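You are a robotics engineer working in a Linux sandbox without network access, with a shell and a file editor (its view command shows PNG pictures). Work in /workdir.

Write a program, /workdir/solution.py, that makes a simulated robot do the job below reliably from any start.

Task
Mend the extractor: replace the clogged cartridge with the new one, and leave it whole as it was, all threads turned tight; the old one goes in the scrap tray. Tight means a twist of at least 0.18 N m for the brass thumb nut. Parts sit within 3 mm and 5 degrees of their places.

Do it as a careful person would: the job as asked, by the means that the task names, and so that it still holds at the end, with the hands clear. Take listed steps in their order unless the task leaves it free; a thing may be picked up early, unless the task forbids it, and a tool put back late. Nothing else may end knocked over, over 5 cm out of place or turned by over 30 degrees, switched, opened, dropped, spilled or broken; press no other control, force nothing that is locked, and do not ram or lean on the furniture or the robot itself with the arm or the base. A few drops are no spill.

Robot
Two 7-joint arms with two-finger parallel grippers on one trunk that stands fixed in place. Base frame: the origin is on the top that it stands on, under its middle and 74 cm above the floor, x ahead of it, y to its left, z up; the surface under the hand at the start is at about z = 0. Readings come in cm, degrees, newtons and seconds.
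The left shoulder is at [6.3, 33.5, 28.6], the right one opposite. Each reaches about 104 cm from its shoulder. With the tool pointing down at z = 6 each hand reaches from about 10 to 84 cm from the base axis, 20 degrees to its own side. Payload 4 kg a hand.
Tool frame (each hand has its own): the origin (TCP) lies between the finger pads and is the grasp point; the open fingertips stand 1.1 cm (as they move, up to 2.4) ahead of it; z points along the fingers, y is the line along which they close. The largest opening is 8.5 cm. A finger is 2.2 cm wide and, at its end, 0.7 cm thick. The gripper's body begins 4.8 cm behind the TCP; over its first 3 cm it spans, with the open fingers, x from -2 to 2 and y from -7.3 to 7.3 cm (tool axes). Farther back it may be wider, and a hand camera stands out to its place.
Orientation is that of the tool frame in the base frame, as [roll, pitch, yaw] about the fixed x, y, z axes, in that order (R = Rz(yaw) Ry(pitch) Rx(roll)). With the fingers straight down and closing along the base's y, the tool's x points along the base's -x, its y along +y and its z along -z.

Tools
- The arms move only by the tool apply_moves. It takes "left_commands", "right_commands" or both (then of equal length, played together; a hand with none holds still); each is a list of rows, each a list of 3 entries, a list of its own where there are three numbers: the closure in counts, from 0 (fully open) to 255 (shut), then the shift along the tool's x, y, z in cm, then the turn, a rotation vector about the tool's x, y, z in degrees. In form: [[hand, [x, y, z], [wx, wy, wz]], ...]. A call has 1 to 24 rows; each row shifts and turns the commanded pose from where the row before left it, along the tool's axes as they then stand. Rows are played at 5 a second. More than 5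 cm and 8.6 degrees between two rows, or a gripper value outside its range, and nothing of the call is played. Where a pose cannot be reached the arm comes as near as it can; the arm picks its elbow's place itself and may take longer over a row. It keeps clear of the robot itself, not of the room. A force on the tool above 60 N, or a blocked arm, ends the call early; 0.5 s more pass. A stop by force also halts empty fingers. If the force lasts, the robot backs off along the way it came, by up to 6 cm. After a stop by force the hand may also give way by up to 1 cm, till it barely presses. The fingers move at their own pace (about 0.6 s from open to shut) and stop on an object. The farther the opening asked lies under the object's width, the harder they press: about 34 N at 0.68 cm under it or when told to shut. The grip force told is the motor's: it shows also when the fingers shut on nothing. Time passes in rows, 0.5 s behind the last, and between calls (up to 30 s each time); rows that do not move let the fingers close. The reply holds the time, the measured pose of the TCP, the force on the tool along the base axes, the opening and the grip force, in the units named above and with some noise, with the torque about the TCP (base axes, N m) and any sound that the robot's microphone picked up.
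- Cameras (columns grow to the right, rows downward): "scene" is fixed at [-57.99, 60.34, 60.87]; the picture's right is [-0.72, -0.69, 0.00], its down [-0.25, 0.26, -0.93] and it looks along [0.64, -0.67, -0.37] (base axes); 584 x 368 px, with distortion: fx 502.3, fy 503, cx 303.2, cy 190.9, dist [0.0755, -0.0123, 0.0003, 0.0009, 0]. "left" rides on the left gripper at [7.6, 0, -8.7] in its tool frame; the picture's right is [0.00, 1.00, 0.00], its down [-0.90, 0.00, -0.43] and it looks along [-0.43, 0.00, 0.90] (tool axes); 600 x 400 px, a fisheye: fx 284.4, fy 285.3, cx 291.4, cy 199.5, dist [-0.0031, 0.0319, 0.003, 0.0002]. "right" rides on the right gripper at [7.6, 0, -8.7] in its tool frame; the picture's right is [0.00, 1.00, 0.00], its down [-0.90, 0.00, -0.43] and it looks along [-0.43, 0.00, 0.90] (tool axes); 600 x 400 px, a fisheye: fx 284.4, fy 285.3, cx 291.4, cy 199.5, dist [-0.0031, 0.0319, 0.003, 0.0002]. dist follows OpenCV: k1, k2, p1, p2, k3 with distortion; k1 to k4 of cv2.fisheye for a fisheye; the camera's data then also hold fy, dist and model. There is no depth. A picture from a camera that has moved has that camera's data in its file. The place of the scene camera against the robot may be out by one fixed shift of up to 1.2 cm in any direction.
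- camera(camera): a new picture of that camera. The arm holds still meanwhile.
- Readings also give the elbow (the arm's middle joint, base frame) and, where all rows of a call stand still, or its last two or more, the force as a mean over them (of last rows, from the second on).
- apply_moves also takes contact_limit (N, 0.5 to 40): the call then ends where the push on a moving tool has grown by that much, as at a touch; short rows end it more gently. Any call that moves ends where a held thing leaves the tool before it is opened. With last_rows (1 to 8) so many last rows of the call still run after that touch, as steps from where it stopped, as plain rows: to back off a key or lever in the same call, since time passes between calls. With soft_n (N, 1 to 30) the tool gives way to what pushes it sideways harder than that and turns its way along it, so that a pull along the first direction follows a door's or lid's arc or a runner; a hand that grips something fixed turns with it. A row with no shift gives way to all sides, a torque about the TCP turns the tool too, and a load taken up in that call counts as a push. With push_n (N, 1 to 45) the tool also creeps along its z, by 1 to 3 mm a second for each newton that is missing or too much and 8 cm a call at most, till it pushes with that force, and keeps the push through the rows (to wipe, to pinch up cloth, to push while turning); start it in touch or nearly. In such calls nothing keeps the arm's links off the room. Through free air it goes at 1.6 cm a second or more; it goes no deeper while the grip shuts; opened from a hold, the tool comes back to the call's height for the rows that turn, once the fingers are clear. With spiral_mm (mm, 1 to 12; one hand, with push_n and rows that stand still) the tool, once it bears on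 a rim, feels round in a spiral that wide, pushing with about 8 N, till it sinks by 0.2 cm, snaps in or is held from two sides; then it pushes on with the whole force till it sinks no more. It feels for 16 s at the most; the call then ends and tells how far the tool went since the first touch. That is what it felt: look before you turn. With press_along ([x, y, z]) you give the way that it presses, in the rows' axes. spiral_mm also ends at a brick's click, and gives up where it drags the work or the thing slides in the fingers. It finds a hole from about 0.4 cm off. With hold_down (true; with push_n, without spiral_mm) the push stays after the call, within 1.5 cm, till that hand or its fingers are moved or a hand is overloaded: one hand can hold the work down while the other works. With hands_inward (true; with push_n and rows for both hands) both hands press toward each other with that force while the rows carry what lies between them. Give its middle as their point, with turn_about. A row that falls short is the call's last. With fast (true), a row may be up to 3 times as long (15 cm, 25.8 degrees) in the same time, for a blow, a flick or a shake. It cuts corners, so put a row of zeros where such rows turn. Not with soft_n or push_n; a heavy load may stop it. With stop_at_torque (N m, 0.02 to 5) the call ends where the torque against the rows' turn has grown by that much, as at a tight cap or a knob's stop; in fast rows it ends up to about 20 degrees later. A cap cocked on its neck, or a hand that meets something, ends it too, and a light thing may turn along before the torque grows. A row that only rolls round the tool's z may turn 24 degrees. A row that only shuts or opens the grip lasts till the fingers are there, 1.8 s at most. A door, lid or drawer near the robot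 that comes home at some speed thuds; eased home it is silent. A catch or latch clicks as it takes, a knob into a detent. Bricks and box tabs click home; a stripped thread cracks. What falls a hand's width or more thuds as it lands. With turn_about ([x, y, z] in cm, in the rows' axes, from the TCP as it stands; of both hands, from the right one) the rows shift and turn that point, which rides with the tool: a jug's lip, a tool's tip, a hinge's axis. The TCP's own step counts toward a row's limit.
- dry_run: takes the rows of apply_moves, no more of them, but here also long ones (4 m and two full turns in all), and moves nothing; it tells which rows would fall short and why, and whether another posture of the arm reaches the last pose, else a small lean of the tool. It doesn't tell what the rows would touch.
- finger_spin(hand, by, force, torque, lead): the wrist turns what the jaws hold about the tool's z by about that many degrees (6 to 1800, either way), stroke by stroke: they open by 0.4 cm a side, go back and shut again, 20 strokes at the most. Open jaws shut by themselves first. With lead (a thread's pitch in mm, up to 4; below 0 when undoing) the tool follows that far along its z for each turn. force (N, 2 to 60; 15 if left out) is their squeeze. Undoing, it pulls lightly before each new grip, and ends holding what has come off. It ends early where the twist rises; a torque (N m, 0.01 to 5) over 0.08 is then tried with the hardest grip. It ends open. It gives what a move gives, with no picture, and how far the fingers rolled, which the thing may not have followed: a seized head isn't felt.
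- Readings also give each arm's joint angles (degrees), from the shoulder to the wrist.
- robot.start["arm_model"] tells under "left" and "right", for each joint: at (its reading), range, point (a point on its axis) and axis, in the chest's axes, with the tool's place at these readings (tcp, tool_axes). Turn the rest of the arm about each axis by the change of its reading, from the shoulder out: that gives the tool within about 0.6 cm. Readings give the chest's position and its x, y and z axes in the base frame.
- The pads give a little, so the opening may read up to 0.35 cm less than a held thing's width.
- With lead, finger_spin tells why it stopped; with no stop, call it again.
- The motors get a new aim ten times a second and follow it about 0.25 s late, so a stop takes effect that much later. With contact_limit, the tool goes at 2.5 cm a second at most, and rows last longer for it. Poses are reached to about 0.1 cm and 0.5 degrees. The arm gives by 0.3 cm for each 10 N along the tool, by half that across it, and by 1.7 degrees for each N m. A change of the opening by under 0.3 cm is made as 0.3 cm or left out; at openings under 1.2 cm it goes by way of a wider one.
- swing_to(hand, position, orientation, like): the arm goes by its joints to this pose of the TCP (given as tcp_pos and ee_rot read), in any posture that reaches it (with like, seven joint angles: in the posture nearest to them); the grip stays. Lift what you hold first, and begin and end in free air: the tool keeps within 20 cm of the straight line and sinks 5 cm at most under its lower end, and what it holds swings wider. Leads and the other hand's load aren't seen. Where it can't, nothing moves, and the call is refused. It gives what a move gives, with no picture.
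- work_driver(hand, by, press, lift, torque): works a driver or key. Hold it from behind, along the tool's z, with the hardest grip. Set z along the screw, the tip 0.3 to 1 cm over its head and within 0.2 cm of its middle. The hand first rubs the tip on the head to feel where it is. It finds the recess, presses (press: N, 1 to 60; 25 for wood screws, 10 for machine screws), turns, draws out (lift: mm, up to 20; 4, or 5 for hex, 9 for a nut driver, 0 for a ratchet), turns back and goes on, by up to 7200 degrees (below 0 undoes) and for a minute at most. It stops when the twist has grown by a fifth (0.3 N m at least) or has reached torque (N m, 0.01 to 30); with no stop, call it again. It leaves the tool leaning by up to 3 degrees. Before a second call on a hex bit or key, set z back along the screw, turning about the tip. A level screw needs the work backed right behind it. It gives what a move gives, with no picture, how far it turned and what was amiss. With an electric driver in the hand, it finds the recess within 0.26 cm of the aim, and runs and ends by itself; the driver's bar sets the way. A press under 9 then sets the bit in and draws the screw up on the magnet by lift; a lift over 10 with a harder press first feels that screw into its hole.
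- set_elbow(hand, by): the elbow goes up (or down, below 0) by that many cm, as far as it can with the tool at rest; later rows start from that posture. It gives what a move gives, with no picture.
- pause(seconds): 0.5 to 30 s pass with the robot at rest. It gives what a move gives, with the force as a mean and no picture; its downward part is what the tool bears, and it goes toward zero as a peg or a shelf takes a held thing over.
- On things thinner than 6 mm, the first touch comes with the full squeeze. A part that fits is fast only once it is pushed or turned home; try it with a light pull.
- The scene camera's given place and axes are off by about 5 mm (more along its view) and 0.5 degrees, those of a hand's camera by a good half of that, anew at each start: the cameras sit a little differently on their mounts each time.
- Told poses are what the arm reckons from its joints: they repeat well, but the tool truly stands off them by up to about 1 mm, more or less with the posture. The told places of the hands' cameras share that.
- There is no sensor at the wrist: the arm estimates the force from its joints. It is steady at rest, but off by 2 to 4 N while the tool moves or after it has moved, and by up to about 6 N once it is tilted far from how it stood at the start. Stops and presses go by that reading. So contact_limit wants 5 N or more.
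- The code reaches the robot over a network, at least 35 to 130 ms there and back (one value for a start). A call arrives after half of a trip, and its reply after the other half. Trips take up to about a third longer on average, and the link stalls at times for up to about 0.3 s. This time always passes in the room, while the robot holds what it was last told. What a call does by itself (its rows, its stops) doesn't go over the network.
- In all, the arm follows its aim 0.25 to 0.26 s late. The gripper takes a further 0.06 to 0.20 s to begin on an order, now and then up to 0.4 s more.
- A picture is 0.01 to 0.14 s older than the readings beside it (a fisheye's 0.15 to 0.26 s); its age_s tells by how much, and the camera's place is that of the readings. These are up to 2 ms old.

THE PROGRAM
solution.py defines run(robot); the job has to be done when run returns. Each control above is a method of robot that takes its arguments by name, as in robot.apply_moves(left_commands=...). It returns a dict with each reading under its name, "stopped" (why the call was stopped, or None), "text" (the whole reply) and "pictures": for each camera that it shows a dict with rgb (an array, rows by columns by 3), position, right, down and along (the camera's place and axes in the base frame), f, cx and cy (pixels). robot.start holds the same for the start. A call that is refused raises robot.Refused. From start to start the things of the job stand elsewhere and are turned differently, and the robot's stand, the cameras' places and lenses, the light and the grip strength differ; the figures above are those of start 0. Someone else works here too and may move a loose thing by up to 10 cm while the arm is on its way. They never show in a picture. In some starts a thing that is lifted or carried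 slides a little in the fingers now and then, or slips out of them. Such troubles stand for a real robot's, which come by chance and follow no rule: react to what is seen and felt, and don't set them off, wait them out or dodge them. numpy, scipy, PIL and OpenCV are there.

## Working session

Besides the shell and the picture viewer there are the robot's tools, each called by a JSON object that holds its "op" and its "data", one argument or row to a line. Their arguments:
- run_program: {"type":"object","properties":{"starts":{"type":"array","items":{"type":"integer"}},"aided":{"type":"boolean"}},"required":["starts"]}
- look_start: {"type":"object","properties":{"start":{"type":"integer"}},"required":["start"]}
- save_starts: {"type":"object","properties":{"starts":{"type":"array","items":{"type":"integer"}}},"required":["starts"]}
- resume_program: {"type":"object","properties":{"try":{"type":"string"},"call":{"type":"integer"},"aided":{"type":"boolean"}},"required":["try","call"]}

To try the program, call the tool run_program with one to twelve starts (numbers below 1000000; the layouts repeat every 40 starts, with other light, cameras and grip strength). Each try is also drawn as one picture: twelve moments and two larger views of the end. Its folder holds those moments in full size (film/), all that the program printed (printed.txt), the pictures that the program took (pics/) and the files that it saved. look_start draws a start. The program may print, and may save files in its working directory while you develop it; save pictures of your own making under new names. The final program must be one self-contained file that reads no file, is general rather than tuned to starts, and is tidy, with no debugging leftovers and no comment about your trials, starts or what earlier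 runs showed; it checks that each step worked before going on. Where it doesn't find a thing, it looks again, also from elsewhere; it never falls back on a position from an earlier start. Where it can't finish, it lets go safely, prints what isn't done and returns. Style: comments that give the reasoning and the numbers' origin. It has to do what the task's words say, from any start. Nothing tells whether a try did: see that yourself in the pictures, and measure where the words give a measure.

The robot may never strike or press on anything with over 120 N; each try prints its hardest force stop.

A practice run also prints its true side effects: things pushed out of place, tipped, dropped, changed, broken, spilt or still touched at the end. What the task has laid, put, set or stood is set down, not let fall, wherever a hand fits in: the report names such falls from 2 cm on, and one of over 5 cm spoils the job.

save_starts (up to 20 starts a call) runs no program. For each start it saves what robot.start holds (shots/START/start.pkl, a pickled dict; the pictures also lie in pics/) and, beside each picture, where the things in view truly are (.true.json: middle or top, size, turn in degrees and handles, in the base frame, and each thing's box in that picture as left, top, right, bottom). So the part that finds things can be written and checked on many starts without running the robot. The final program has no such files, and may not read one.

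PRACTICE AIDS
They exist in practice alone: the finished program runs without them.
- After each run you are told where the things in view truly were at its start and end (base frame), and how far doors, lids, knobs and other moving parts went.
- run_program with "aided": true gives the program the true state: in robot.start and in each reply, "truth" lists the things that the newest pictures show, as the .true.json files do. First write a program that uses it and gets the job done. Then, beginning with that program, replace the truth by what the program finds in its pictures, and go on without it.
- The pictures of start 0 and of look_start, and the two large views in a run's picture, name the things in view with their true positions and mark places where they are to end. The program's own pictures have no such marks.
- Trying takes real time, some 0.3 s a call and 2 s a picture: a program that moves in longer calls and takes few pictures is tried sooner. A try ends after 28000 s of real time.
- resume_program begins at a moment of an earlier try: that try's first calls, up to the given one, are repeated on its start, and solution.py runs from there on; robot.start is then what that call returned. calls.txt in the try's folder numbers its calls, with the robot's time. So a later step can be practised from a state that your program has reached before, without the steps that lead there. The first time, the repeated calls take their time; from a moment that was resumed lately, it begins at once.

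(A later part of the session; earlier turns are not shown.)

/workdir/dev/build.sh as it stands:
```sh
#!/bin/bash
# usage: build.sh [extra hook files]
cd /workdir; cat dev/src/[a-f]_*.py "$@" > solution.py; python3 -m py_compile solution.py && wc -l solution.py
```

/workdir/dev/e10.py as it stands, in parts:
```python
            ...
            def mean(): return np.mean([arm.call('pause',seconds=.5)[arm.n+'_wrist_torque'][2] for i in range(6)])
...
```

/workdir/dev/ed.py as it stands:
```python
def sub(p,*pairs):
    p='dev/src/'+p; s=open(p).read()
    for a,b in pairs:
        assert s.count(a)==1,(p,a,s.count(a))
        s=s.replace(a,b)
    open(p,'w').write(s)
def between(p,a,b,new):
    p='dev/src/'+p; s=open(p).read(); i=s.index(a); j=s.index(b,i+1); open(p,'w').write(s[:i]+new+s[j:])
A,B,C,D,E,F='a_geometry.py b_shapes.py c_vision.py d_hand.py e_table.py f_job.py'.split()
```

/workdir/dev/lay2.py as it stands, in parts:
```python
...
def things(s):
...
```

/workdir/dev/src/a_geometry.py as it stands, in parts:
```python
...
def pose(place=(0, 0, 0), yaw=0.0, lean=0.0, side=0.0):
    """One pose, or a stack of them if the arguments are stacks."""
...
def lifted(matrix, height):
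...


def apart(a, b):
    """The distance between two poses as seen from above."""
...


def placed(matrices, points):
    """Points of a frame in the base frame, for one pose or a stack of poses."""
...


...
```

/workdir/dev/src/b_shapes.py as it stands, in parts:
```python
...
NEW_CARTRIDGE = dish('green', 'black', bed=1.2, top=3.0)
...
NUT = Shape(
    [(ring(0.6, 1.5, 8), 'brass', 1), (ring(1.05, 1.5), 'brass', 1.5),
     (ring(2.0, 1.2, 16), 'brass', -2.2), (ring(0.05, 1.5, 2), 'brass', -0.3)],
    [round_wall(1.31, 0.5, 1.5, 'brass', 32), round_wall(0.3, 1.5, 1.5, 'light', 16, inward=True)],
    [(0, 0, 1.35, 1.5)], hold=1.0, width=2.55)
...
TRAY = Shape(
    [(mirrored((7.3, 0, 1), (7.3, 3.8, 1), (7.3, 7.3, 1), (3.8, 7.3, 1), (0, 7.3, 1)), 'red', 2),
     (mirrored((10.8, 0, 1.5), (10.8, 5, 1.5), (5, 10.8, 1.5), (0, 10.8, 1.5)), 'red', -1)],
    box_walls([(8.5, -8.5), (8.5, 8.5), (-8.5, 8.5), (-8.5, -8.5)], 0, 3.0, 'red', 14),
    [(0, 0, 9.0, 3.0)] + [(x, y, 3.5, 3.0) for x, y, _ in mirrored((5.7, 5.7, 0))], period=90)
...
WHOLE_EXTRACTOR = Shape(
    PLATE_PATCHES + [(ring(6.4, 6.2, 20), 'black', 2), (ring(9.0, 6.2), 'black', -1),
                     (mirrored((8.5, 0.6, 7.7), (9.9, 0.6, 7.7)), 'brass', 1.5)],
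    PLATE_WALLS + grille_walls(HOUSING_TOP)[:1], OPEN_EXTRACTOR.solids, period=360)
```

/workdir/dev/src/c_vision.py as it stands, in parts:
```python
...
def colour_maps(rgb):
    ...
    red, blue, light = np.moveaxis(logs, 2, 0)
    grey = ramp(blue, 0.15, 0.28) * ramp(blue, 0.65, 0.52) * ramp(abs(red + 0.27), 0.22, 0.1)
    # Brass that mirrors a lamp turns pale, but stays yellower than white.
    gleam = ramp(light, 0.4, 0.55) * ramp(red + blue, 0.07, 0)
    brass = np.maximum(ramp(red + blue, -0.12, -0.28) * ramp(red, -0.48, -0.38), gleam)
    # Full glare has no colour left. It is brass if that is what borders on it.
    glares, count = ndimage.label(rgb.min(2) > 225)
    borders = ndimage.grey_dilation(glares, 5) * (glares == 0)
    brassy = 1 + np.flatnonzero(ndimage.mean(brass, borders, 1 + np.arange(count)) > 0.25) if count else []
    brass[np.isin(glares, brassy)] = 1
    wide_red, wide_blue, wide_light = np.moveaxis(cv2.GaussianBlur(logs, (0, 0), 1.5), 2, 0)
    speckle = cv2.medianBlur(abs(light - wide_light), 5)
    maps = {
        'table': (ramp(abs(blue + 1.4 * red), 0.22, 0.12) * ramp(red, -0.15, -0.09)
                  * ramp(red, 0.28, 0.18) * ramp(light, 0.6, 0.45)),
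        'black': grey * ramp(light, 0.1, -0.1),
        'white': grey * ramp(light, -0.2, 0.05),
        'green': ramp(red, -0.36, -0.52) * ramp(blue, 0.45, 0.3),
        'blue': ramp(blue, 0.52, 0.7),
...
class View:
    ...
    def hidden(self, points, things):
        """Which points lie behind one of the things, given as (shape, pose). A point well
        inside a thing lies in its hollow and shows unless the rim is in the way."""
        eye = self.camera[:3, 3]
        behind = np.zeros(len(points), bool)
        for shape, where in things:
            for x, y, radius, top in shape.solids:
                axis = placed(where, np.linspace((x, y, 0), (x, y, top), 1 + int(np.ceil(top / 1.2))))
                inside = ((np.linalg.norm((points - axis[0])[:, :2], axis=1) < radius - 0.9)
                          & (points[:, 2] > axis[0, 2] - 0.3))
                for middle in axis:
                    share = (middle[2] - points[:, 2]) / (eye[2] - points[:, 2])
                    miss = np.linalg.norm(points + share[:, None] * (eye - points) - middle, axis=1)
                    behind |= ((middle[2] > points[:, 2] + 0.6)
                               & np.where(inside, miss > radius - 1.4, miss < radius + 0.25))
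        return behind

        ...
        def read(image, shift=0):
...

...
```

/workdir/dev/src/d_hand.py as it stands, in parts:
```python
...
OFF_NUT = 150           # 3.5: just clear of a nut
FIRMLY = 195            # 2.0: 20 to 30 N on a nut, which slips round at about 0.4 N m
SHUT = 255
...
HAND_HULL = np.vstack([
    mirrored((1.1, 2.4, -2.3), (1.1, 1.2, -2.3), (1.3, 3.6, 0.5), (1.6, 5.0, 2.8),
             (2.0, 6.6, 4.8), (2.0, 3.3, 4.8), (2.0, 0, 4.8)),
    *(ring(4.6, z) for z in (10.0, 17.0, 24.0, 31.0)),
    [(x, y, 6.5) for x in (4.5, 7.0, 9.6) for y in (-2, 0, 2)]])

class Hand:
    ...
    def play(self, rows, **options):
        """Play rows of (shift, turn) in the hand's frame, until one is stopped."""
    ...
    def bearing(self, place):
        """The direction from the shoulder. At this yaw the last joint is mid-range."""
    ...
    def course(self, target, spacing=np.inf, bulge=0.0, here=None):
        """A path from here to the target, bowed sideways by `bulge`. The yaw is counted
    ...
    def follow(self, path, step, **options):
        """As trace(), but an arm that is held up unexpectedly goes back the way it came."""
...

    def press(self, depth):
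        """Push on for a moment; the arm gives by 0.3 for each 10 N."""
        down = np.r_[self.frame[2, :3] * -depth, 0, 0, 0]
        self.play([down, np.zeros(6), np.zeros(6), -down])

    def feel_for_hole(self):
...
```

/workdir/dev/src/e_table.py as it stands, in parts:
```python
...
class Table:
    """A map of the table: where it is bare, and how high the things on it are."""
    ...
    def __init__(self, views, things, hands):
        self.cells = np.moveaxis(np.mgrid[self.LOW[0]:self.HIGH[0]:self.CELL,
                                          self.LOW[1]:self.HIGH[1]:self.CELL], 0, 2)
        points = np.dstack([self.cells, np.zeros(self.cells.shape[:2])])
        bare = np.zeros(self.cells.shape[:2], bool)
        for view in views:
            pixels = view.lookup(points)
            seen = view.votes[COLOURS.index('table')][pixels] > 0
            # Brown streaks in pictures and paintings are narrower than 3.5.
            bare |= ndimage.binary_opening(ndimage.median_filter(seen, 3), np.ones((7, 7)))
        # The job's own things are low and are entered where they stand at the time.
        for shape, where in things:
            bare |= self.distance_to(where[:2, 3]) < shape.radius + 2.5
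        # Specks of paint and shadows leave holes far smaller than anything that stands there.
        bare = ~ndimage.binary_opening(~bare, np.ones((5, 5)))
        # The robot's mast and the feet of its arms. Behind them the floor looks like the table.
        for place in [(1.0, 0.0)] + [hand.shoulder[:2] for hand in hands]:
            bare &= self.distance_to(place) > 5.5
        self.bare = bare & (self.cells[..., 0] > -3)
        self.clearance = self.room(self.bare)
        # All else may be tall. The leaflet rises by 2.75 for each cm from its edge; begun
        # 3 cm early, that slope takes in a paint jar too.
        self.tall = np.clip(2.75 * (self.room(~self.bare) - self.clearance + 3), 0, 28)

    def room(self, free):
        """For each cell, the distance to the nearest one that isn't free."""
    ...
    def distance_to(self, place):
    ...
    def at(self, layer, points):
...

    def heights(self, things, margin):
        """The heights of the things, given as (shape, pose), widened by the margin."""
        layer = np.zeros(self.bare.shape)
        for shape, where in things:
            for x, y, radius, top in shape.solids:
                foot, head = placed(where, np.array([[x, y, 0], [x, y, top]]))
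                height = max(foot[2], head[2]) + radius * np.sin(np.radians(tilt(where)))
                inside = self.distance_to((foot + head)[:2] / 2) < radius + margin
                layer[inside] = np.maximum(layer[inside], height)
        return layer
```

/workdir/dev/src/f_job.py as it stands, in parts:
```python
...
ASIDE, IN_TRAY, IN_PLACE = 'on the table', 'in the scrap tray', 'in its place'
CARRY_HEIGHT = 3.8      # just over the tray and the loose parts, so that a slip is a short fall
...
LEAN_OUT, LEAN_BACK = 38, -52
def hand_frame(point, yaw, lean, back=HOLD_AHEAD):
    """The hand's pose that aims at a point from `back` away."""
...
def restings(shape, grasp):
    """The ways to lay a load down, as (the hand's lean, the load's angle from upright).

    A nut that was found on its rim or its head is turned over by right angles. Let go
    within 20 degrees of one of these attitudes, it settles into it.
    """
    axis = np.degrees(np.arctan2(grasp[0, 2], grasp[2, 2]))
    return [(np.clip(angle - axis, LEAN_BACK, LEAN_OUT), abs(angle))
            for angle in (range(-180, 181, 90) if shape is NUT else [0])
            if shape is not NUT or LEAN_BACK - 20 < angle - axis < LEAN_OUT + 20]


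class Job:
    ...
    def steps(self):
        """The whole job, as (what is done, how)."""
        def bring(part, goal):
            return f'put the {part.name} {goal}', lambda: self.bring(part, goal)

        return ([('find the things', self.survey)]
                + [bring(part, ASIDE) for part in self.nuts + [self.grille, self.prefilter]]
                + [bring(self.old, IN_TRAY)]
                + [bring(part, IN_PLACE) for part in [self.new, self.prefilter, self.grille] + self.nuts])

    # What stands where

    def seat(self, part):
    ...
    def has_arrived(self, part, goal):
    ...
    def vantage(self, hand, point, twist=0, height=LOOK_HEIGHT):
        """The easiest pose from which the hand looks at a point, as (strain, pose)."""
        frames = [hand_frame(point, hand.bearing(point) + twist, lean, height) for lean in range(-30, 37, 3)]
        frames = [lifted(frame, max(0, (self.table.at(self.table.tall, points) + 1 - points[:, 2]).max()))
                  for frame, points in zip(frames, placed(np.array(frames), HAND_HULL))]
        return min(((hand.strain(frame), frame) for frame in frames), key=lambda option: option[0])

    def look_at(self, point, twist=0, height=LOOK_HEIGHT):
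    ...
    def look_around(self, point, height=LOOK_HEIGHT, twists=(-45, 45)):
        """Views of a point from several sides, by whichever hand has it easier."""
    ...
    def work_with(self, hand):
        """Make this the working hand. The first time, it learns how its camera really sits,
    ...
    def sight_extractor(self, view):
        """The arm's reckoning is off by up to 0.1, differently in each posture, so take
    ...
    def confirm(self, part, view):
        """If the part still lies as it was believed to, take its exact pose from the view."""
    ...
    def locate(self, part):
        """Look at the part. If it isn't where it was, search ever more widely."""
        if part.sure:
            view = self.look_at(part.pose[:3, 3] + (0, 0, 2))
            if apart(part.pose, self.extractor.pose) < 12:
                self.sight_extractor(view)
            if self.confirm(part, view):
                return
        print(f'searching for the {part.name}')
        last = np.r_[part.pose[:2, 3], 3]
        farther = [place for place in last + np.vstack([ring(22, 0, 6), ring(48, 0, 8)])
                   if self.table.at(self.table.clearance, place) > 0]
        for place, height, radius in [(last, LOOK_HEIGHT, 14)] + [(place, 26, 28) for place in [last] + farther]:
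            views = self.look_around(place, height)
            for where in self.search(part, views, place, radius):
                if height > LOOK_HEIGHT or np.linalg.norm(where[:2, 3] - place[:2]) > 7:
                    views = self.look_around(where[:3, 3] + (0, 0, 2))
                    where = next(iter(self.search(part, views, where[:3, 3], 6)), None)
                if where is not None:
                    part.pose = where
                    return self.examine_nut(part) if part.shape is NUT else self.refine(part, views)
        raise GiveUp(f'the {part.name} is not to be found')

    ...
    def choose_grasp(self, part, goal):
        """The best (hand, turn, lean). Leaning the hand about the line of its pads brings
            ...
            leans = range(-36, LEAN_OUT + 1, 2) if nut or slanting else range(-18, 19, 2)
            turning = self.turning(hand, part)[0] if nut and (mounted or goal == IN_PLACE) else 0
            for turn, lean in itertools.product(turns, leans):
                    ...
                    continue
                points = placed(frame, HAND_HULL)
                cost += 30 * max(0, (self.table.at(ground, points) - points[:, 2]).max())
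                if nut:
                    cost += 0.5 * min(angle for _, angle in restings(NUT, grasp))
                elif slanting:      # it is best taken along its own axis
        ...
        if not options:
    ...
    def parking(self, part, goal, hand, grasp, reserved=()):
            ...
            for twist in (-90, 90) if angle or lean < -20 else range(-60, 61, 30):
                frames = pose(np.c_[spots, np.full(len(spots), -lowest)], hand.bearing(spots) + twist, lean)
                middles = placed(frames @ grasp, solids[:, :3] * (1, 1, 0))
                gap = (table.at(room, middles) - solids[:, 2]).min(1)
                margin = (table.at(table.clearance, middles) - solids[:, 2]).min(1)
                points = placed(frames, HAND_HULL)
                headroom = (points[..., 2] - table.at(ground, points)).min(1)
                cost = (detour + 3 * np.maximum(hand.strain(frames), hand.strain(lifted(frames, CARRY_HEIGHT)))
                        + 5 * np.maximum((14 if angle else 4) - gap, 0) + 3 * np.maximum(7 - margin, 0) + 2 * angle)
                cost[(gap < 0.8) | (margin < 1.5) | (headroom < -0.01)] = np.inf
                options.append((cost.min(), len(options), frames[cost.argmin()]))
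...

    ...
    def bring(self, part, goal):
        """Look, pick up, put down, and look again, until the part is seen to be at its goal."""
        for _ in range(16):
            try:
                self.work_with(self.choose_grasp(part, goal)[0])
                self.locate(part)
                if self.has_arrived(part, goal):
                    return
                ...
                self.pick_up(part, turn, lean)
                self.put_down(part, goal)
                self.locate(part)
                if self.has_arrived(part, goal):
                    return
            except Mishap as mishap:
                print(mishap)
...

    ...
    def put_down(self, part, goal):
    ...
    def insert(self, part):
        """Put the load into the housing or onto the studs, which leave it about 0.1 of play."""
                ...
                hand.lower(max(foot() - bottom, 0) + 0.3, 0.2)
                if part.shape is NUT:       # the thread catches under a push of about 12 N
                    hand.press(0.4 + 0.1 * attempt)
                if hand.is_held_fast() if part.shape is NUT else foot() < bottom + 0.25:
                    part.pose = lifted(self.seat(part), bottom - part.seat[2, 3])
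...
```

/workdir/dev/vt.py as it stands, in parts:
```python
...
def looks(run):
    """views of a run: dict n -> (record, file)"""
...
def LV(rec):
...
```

View /tmp/o.png

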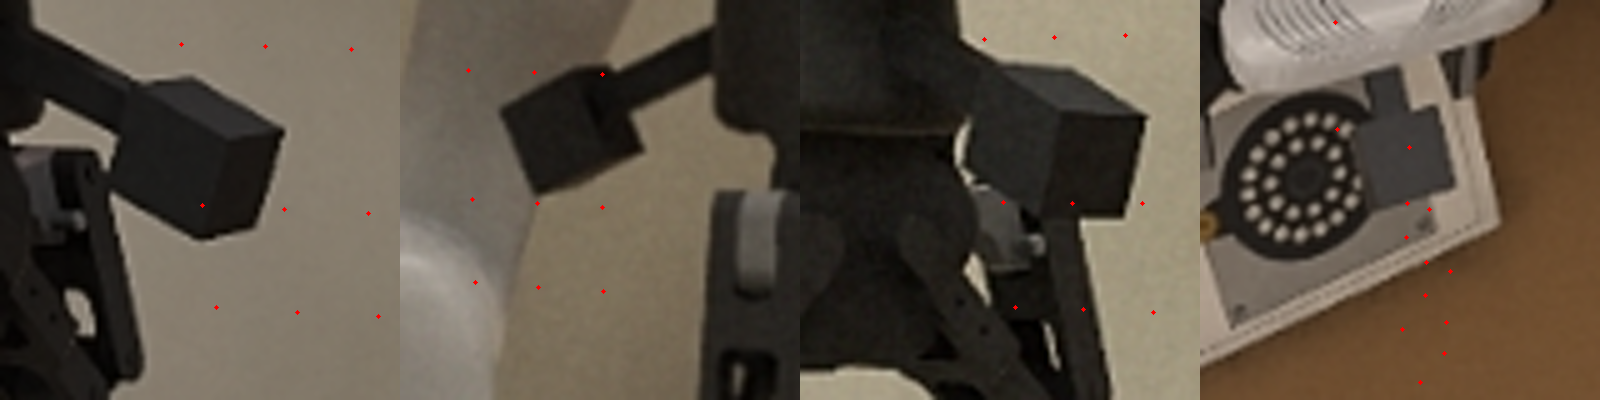

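```bash
cd /workdir && rm -rf /tmp/src_023 && cp -r dev/src /tmp/src_023 && python3 - <<'E'
exec(open('dev/ed.py').read())
sub(C,("""    brassy = 1 + np.flatnonzero(ndimage.mean(brass, borders, 1 + np.arange(count)) > 0.25) if count else []
    brass[np.isin(glares, brassy)] = 1
""","""    brassy = np.bincount(borders.ravel(), brass.ravel() - 0.25, count + 1) > 0
    brass[(glares > 0) & brassy[glares]] = 1
"""))
sub(D,("FIRMLY = 195            # 2.0: 20 to 30 N on a nut, which slips round at about 0.4 N m",
       "FIRMLY = 200            # 1.8: about 28 N on a nut, round which the pads slip at 0.5 N m"),
("[(x, y, 6.5) for x in (4.5, 7.0, 9.6) for y in (-2, 0, 2)]","[(x, y, 6.5) for x in (4.5, 7.0, 9.8) for y in (-2, 0, 2)]"),
('''    def press(self, depth):
        """Push on for a moment; the arm gives by 0.3 for each 10 N."""
        down = np.r_[self.frame[2, :3] * -depth, 0, 0, 0]
        self.play([down, np.zeros(6), np.zeros(6), -down])
''','''    def start_thread(self, depth):
        """Turn the load clockwise on the spot, pushing on by `depth` (0.3 for each 10 N)."""
        here, axis = self.course(self.frame)[0], (self.frame @ self.grasp)[:3, 3]
        path = np.array([np.r_[placed(pose(axis, turn), here[None, :3] - axis)[0], here[3:] + (turn, 0, 0)]
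                         for turn in (0, 0, -8, -16, -24, -32, -40, -40)])
        path[1:-1, 2] -= depth
        self.follow(path, 2)
'''))
sub(E,('''        for place in [(1.0, 0.0)] + [hand.shoulder[:2] for hand in hands]:
            bare &= self.distance_to(place) > 5.5
        self.bare = bare & (self.cells[..., 0] > -3)
        self.clearance = self.room(self.bare)
        # All else may be tall. The leaflet rises by 2.75 for each cm from its edge; begun
        # 3 cm early, that slope takes in a paint jar too.
        self.tall = np.clip(2.75 * (self.room(~self.bare) - self.clearance + 3), 0, 28)
''','''        feet = np.min([self.distance_to(place) for place in [(1, 0)] + [hand.shoulder[:2] for hand in hands]], axis=0)
        self.bare = bare & (feet > 5.5) & (self.cells[..., 0] > -3)
        self.clearance = self.room(self.bare)
        # All else may be tall. The leaflet has sheer sides and leans away from the robot,
        # rising by 2.75 for each cm. Widened by 3, that shape takes in a paint jar too.
        standing = ~bare & (feet > 10) & (self.cells[..., 0] > 0)
        heights = np.clip(2.75 * self.CELL * np.cumsum(standing, axis=0) * standing, 6 * ~self.bare, 28)
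        self.tall = cv2.dilate(heights, cv2.getStructuringElement(cv2.MORPH_ELLIPSE, (13, 13)))
'''))
sub(F,("return [(np.clip(angle - axis, LEAN_BACK, LEAN_OUT), abs(angle))","return [(np.clip(angle - axis, LEAN_BACK, LEAN_OUT), angle)"),
("min(angle for _, angle in restings(NUT, grasp))","min(abs(angle) for _, angle in restings(NUT, grasp))"),
("""[self.new, self.prefilter, self.grille] + self.nuts])

    # What""","""[self.new, self.prefilter, self.grille] + self.nuts]
                + [('see that the old cartridge is still in the tray', lambda: self.bring(self.old, IN_TRAY))])

    # What"""),
('''        frames = [hand_frame(point, hand.bearing(point) + twist, lean, height) for lean in range(-30, 37, 3)]
        frames = [lifted(frame, max(0, (self.table.at(self.table.tall, points) + 1 - points[:, 2]).max()))
                  for frame, points in zip(frames, placed(np.array(frames), HAND_HULL))]
        return min(((hand.strain(frame), frame) for frame in frames), key=lambda option: option[0])
''','''        frames = hand_frame(point, hand.bearing(point) + twist, np.arange(-30, 37, 3), height)
        lifts = np.maximum(1 - self.table.headroom(self.table.tall, frames), 0)
        frames[:, 2, 3] += lifts
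        strains = hand.strain(frames) + lifts
        return strains.min(), frames[strains.argmin()]
'''),
('''            view = self.look_at(part.pose[:3, 3] + (0, 0, 2))
            if apart(part.pose, self.extractor.pose) < 12:
                self.sight_extractor(view)
            if self.confirm(part, view):
                return
''','''            for view in self.look_around(part.pose[:3, 3] + (0, 0, 2), twists=[0]):
                if apart(part.pose, self.extractor.pose) < 12:
                    self.sight_extractor(view)
                if self.confirm(part, view):
                    return
'''),
('''                points = placed(frame, HAND_HULL)
                cost += 30 * max(0, (self.table.at(ground, points) - points[:, 2]).max())
''','''                cost += 30 * max(0, -self.table.headroom(ground, frame))
'''),
('''                frames = pose(np.c_[spots, np.full(len(spots), -lowest)], hand.bearing(spots) + twist, lean)
''','''                yaws = hand.bearing(spots) + twist
                frames = pose(np.c_[spots, np.full(len(spots), -lowest)], yaws, lean)
'''),
('''                points = placed(frames, HAND_HULL)
                headroom = (points[..., 2] - table.at(ground, points)).min(1)
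                cost = (detour + 3 * np.maximum(hand.strain(frames), hand.strain(lifted(frames, CARRY_HEIGHT)))
                        + 5 * np.maximum((14 if angle else 4) - gap, 0) + 3 * np.maximum(7 - margin, 0) + 2 * angle)
''','''                stages = [frames]
                if angle:       # it has to be taken again, with the camera over its head end
                    stages.append(hand_frame(middles[:, 0] + (0, 0, 1), yaws + 180 * (angle < 0), LEAN_OUT))
                headroom = np.min([table.headroom(ground, stage) for stage in stages], axis=0)
                strain = np.max([hand.strain(lifted(stage, up)) for stage in stages for up in (0, 5)], axis=0)
                cost = (detour + 3 * strain + 2 * abs(angle)
                        + 5 * np.maximum((14 if angle else 4) - gap, 0) + 3 * np.maximum(9 - margin, 0))
'''),
('''        """Look, pick up, put down, and look again, until the part is seen to be at its goal."""
        for _ in range(16):
            try:
                self.work_with(self.choose_grasp(part, goal)[0])
                self.locate(part)
''','''        """Look, pick up and put down, until the look shows the part at its goal."""
        for attempt in range(20):
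            try:
                if not attempt:
                    self.work_with(self.choose_grasp(part, goal)[0])
                self.locate(part)
'''),
('''                self.put_down(part, goal)
                self.locate(part)
                if self.has_arrived(part, goal):
                    return
''','''                self.put_down(part, goal)
'''),
('''                if part.shape is NUT:       # the thread catches under a push of about 12 N
                    hand.press(0.4 + 0.1 * attempt)
''','''                if part.shape is NUT:
                    hand.start_thread(0.15 + 0.05 * attempt)
'''))
sub(E,('''    def heights(self, things, margin):''','''    def headroom(self, layer, frames):
        """How far a hand in each of the poses stays above a layer of heights."""
        points = placed(frames, HAND_HULL)
        return (points[..., 2] - self.at(layer, points)).min(-1)

    def heights(self, things, margin):'''))
E
bash dev/build.sh dev/hooks.py && python3 - <<'E'
import glob,pickle,os
exec(''.join(open(f).read() for f in sorted(glob.glob('dev/src/[a-e]_*.py'))))
exec(open('dev/vt.py').read().split("from mont")[1].split('\n',1)[1])
import json,sys; sys.path.insert(0,'dev'); from lay2 import things
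tiles=[]
for s in (0,2,3,4,5,7,9,25):
    L=looks(f'runs/023_start{s}'); ns=list(L); vs=[LV(L[n]) for n in ns if L[n]['caller']=='survey']
    P=L[ns[len(vs)]]['poses']
    class HH: 
        def __init__(s,y): s.shoulder=np.array([6.3,y,28.6])
    T=Table(vs,[(WHOLE_EXTRACTOR,P['extractor']),(NEW_CARTRIDGE,P['new cartridge']),(TRAY,P['scrap tray'])],[HH(33.5),HH(-33.5)])
    im=np.dstack([T.tall*9,T.bare*120,T.tall*0]).astype(np.uint8)[::-1,::-1].copy()
    for t in things(s):
        c=np.array(t['centre'][:2]); a=np.radians(t['yaw']); R=np.array([[np.cos(a),-np.sin(a)],[np.sin(a),np.cos(a)]]); h=np.array(t['size'][:2])/2
        Q=lambda x,y:(int((100-y)*2),int((90-x)*2))
        cv2.polylines(im,[np.array([Q(*(c+R@(h*k))) for k in ((1,1),(1,-1),(-1,-1),(-1,1))])],True,(0,0,255),1)
    tiles.append(im)
cv2.imwrite('/tmp/o.png',np.vstack([np.hstack(tiles[:4]),np.hstack(tiles[4:])]))
E
```

```text
1687 solution.py
```

View /tmp/o.png

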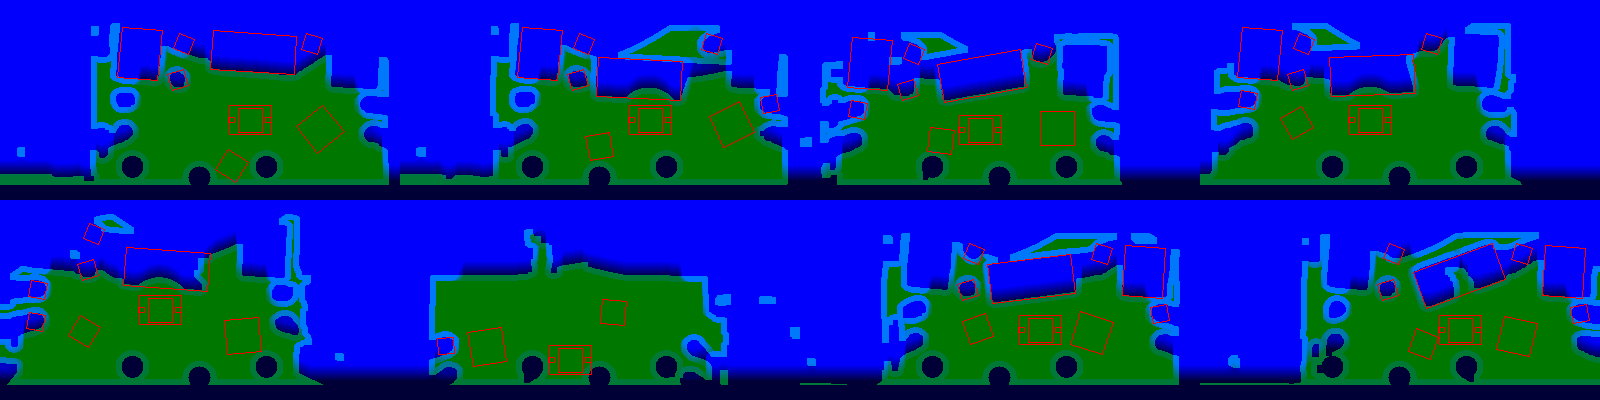

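```bash
cd /workdir && python3 - <<'E'
exec(open('dev/ed.py').read())
sub(E,('''        for shape, where in things:
            bare |= self.distance_to(where[:2, 3]) < shape.radius + 2.5
''','''        bare |= self.heights(things, 1.5) > 0
'''),("layer = np.zeros(self.bare.shape)","layer = np.zeros(self.cells.shape[:2])"))
E
cat > dev/maps.py <<'E'
import glob,pickle,os
exec(''.join(open(f).read() for f in sorted(glob.glob('dev/src/[a-e]_*.py'))))
import json,sys; sys.path.insert(0,'dev'); from lay2 import things
exec(open('dev/vt.py').read().split("from mont")[1].split('\n',1)[1])
tiles=[]
for run in sys.argv[1:]:
    s=int(run.split('start')[1])
    L=looks(run); ns=list(L); vs=[LV(L[n]) for n in ns if L[n]['caller']=='survey']
    P=L[ns[len(vs)]]['poses']
    class HH: 
        def __init__(s,y): s.shoulder=np.array([6.3,y,28.6])
    T=Table(vs,[(WHOLE_EXTRACTOR,P['extractor']),(NEW_CARTRIDGE,P['new cartridge']),(TRAY,P['scrap tray'])],[HH(33.5),HH(-33.5)])
    im=np.dstack([T.tall*9,T.bare*120,T.tall*0]).astype(np.uint8)[::-1,::-1].copy()
    for t in things(s):
        c=np.array(t['centre'][:2]); a=np.radians(t['yaw']); R=np.array([[np.cos(a),-np.sin(a)],[np.sin(a),np.cos(a)]]); h=np.array(t['size'][:2])/2
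        Q=lambda x,y:(int((100-y)*2),int((90-x)*2))
        cv2.polylines(im,[np.array([Q(*(c+R@(h*k))) for k in ((1,1),(1,-1),(-1,-1),(-1,1))])],True,(0,0,255),1)
    cv2.putText(im,str(s),(4,14),0,.5,(255,255,255)); tiles.append(im)
tiles+=[tiles[0]*0]*(-len(tiles)%4)
cv2.imwrite('/tmp/o.png',np.vstack([np.hstack(tiles[i:i+4]) for i in range(0,len(tiles),4)]))
E
bash dev/build.sh dev/hooks.py && python3 dev/maps.py runs/023_start*
```

```text
1686 solution.py
```

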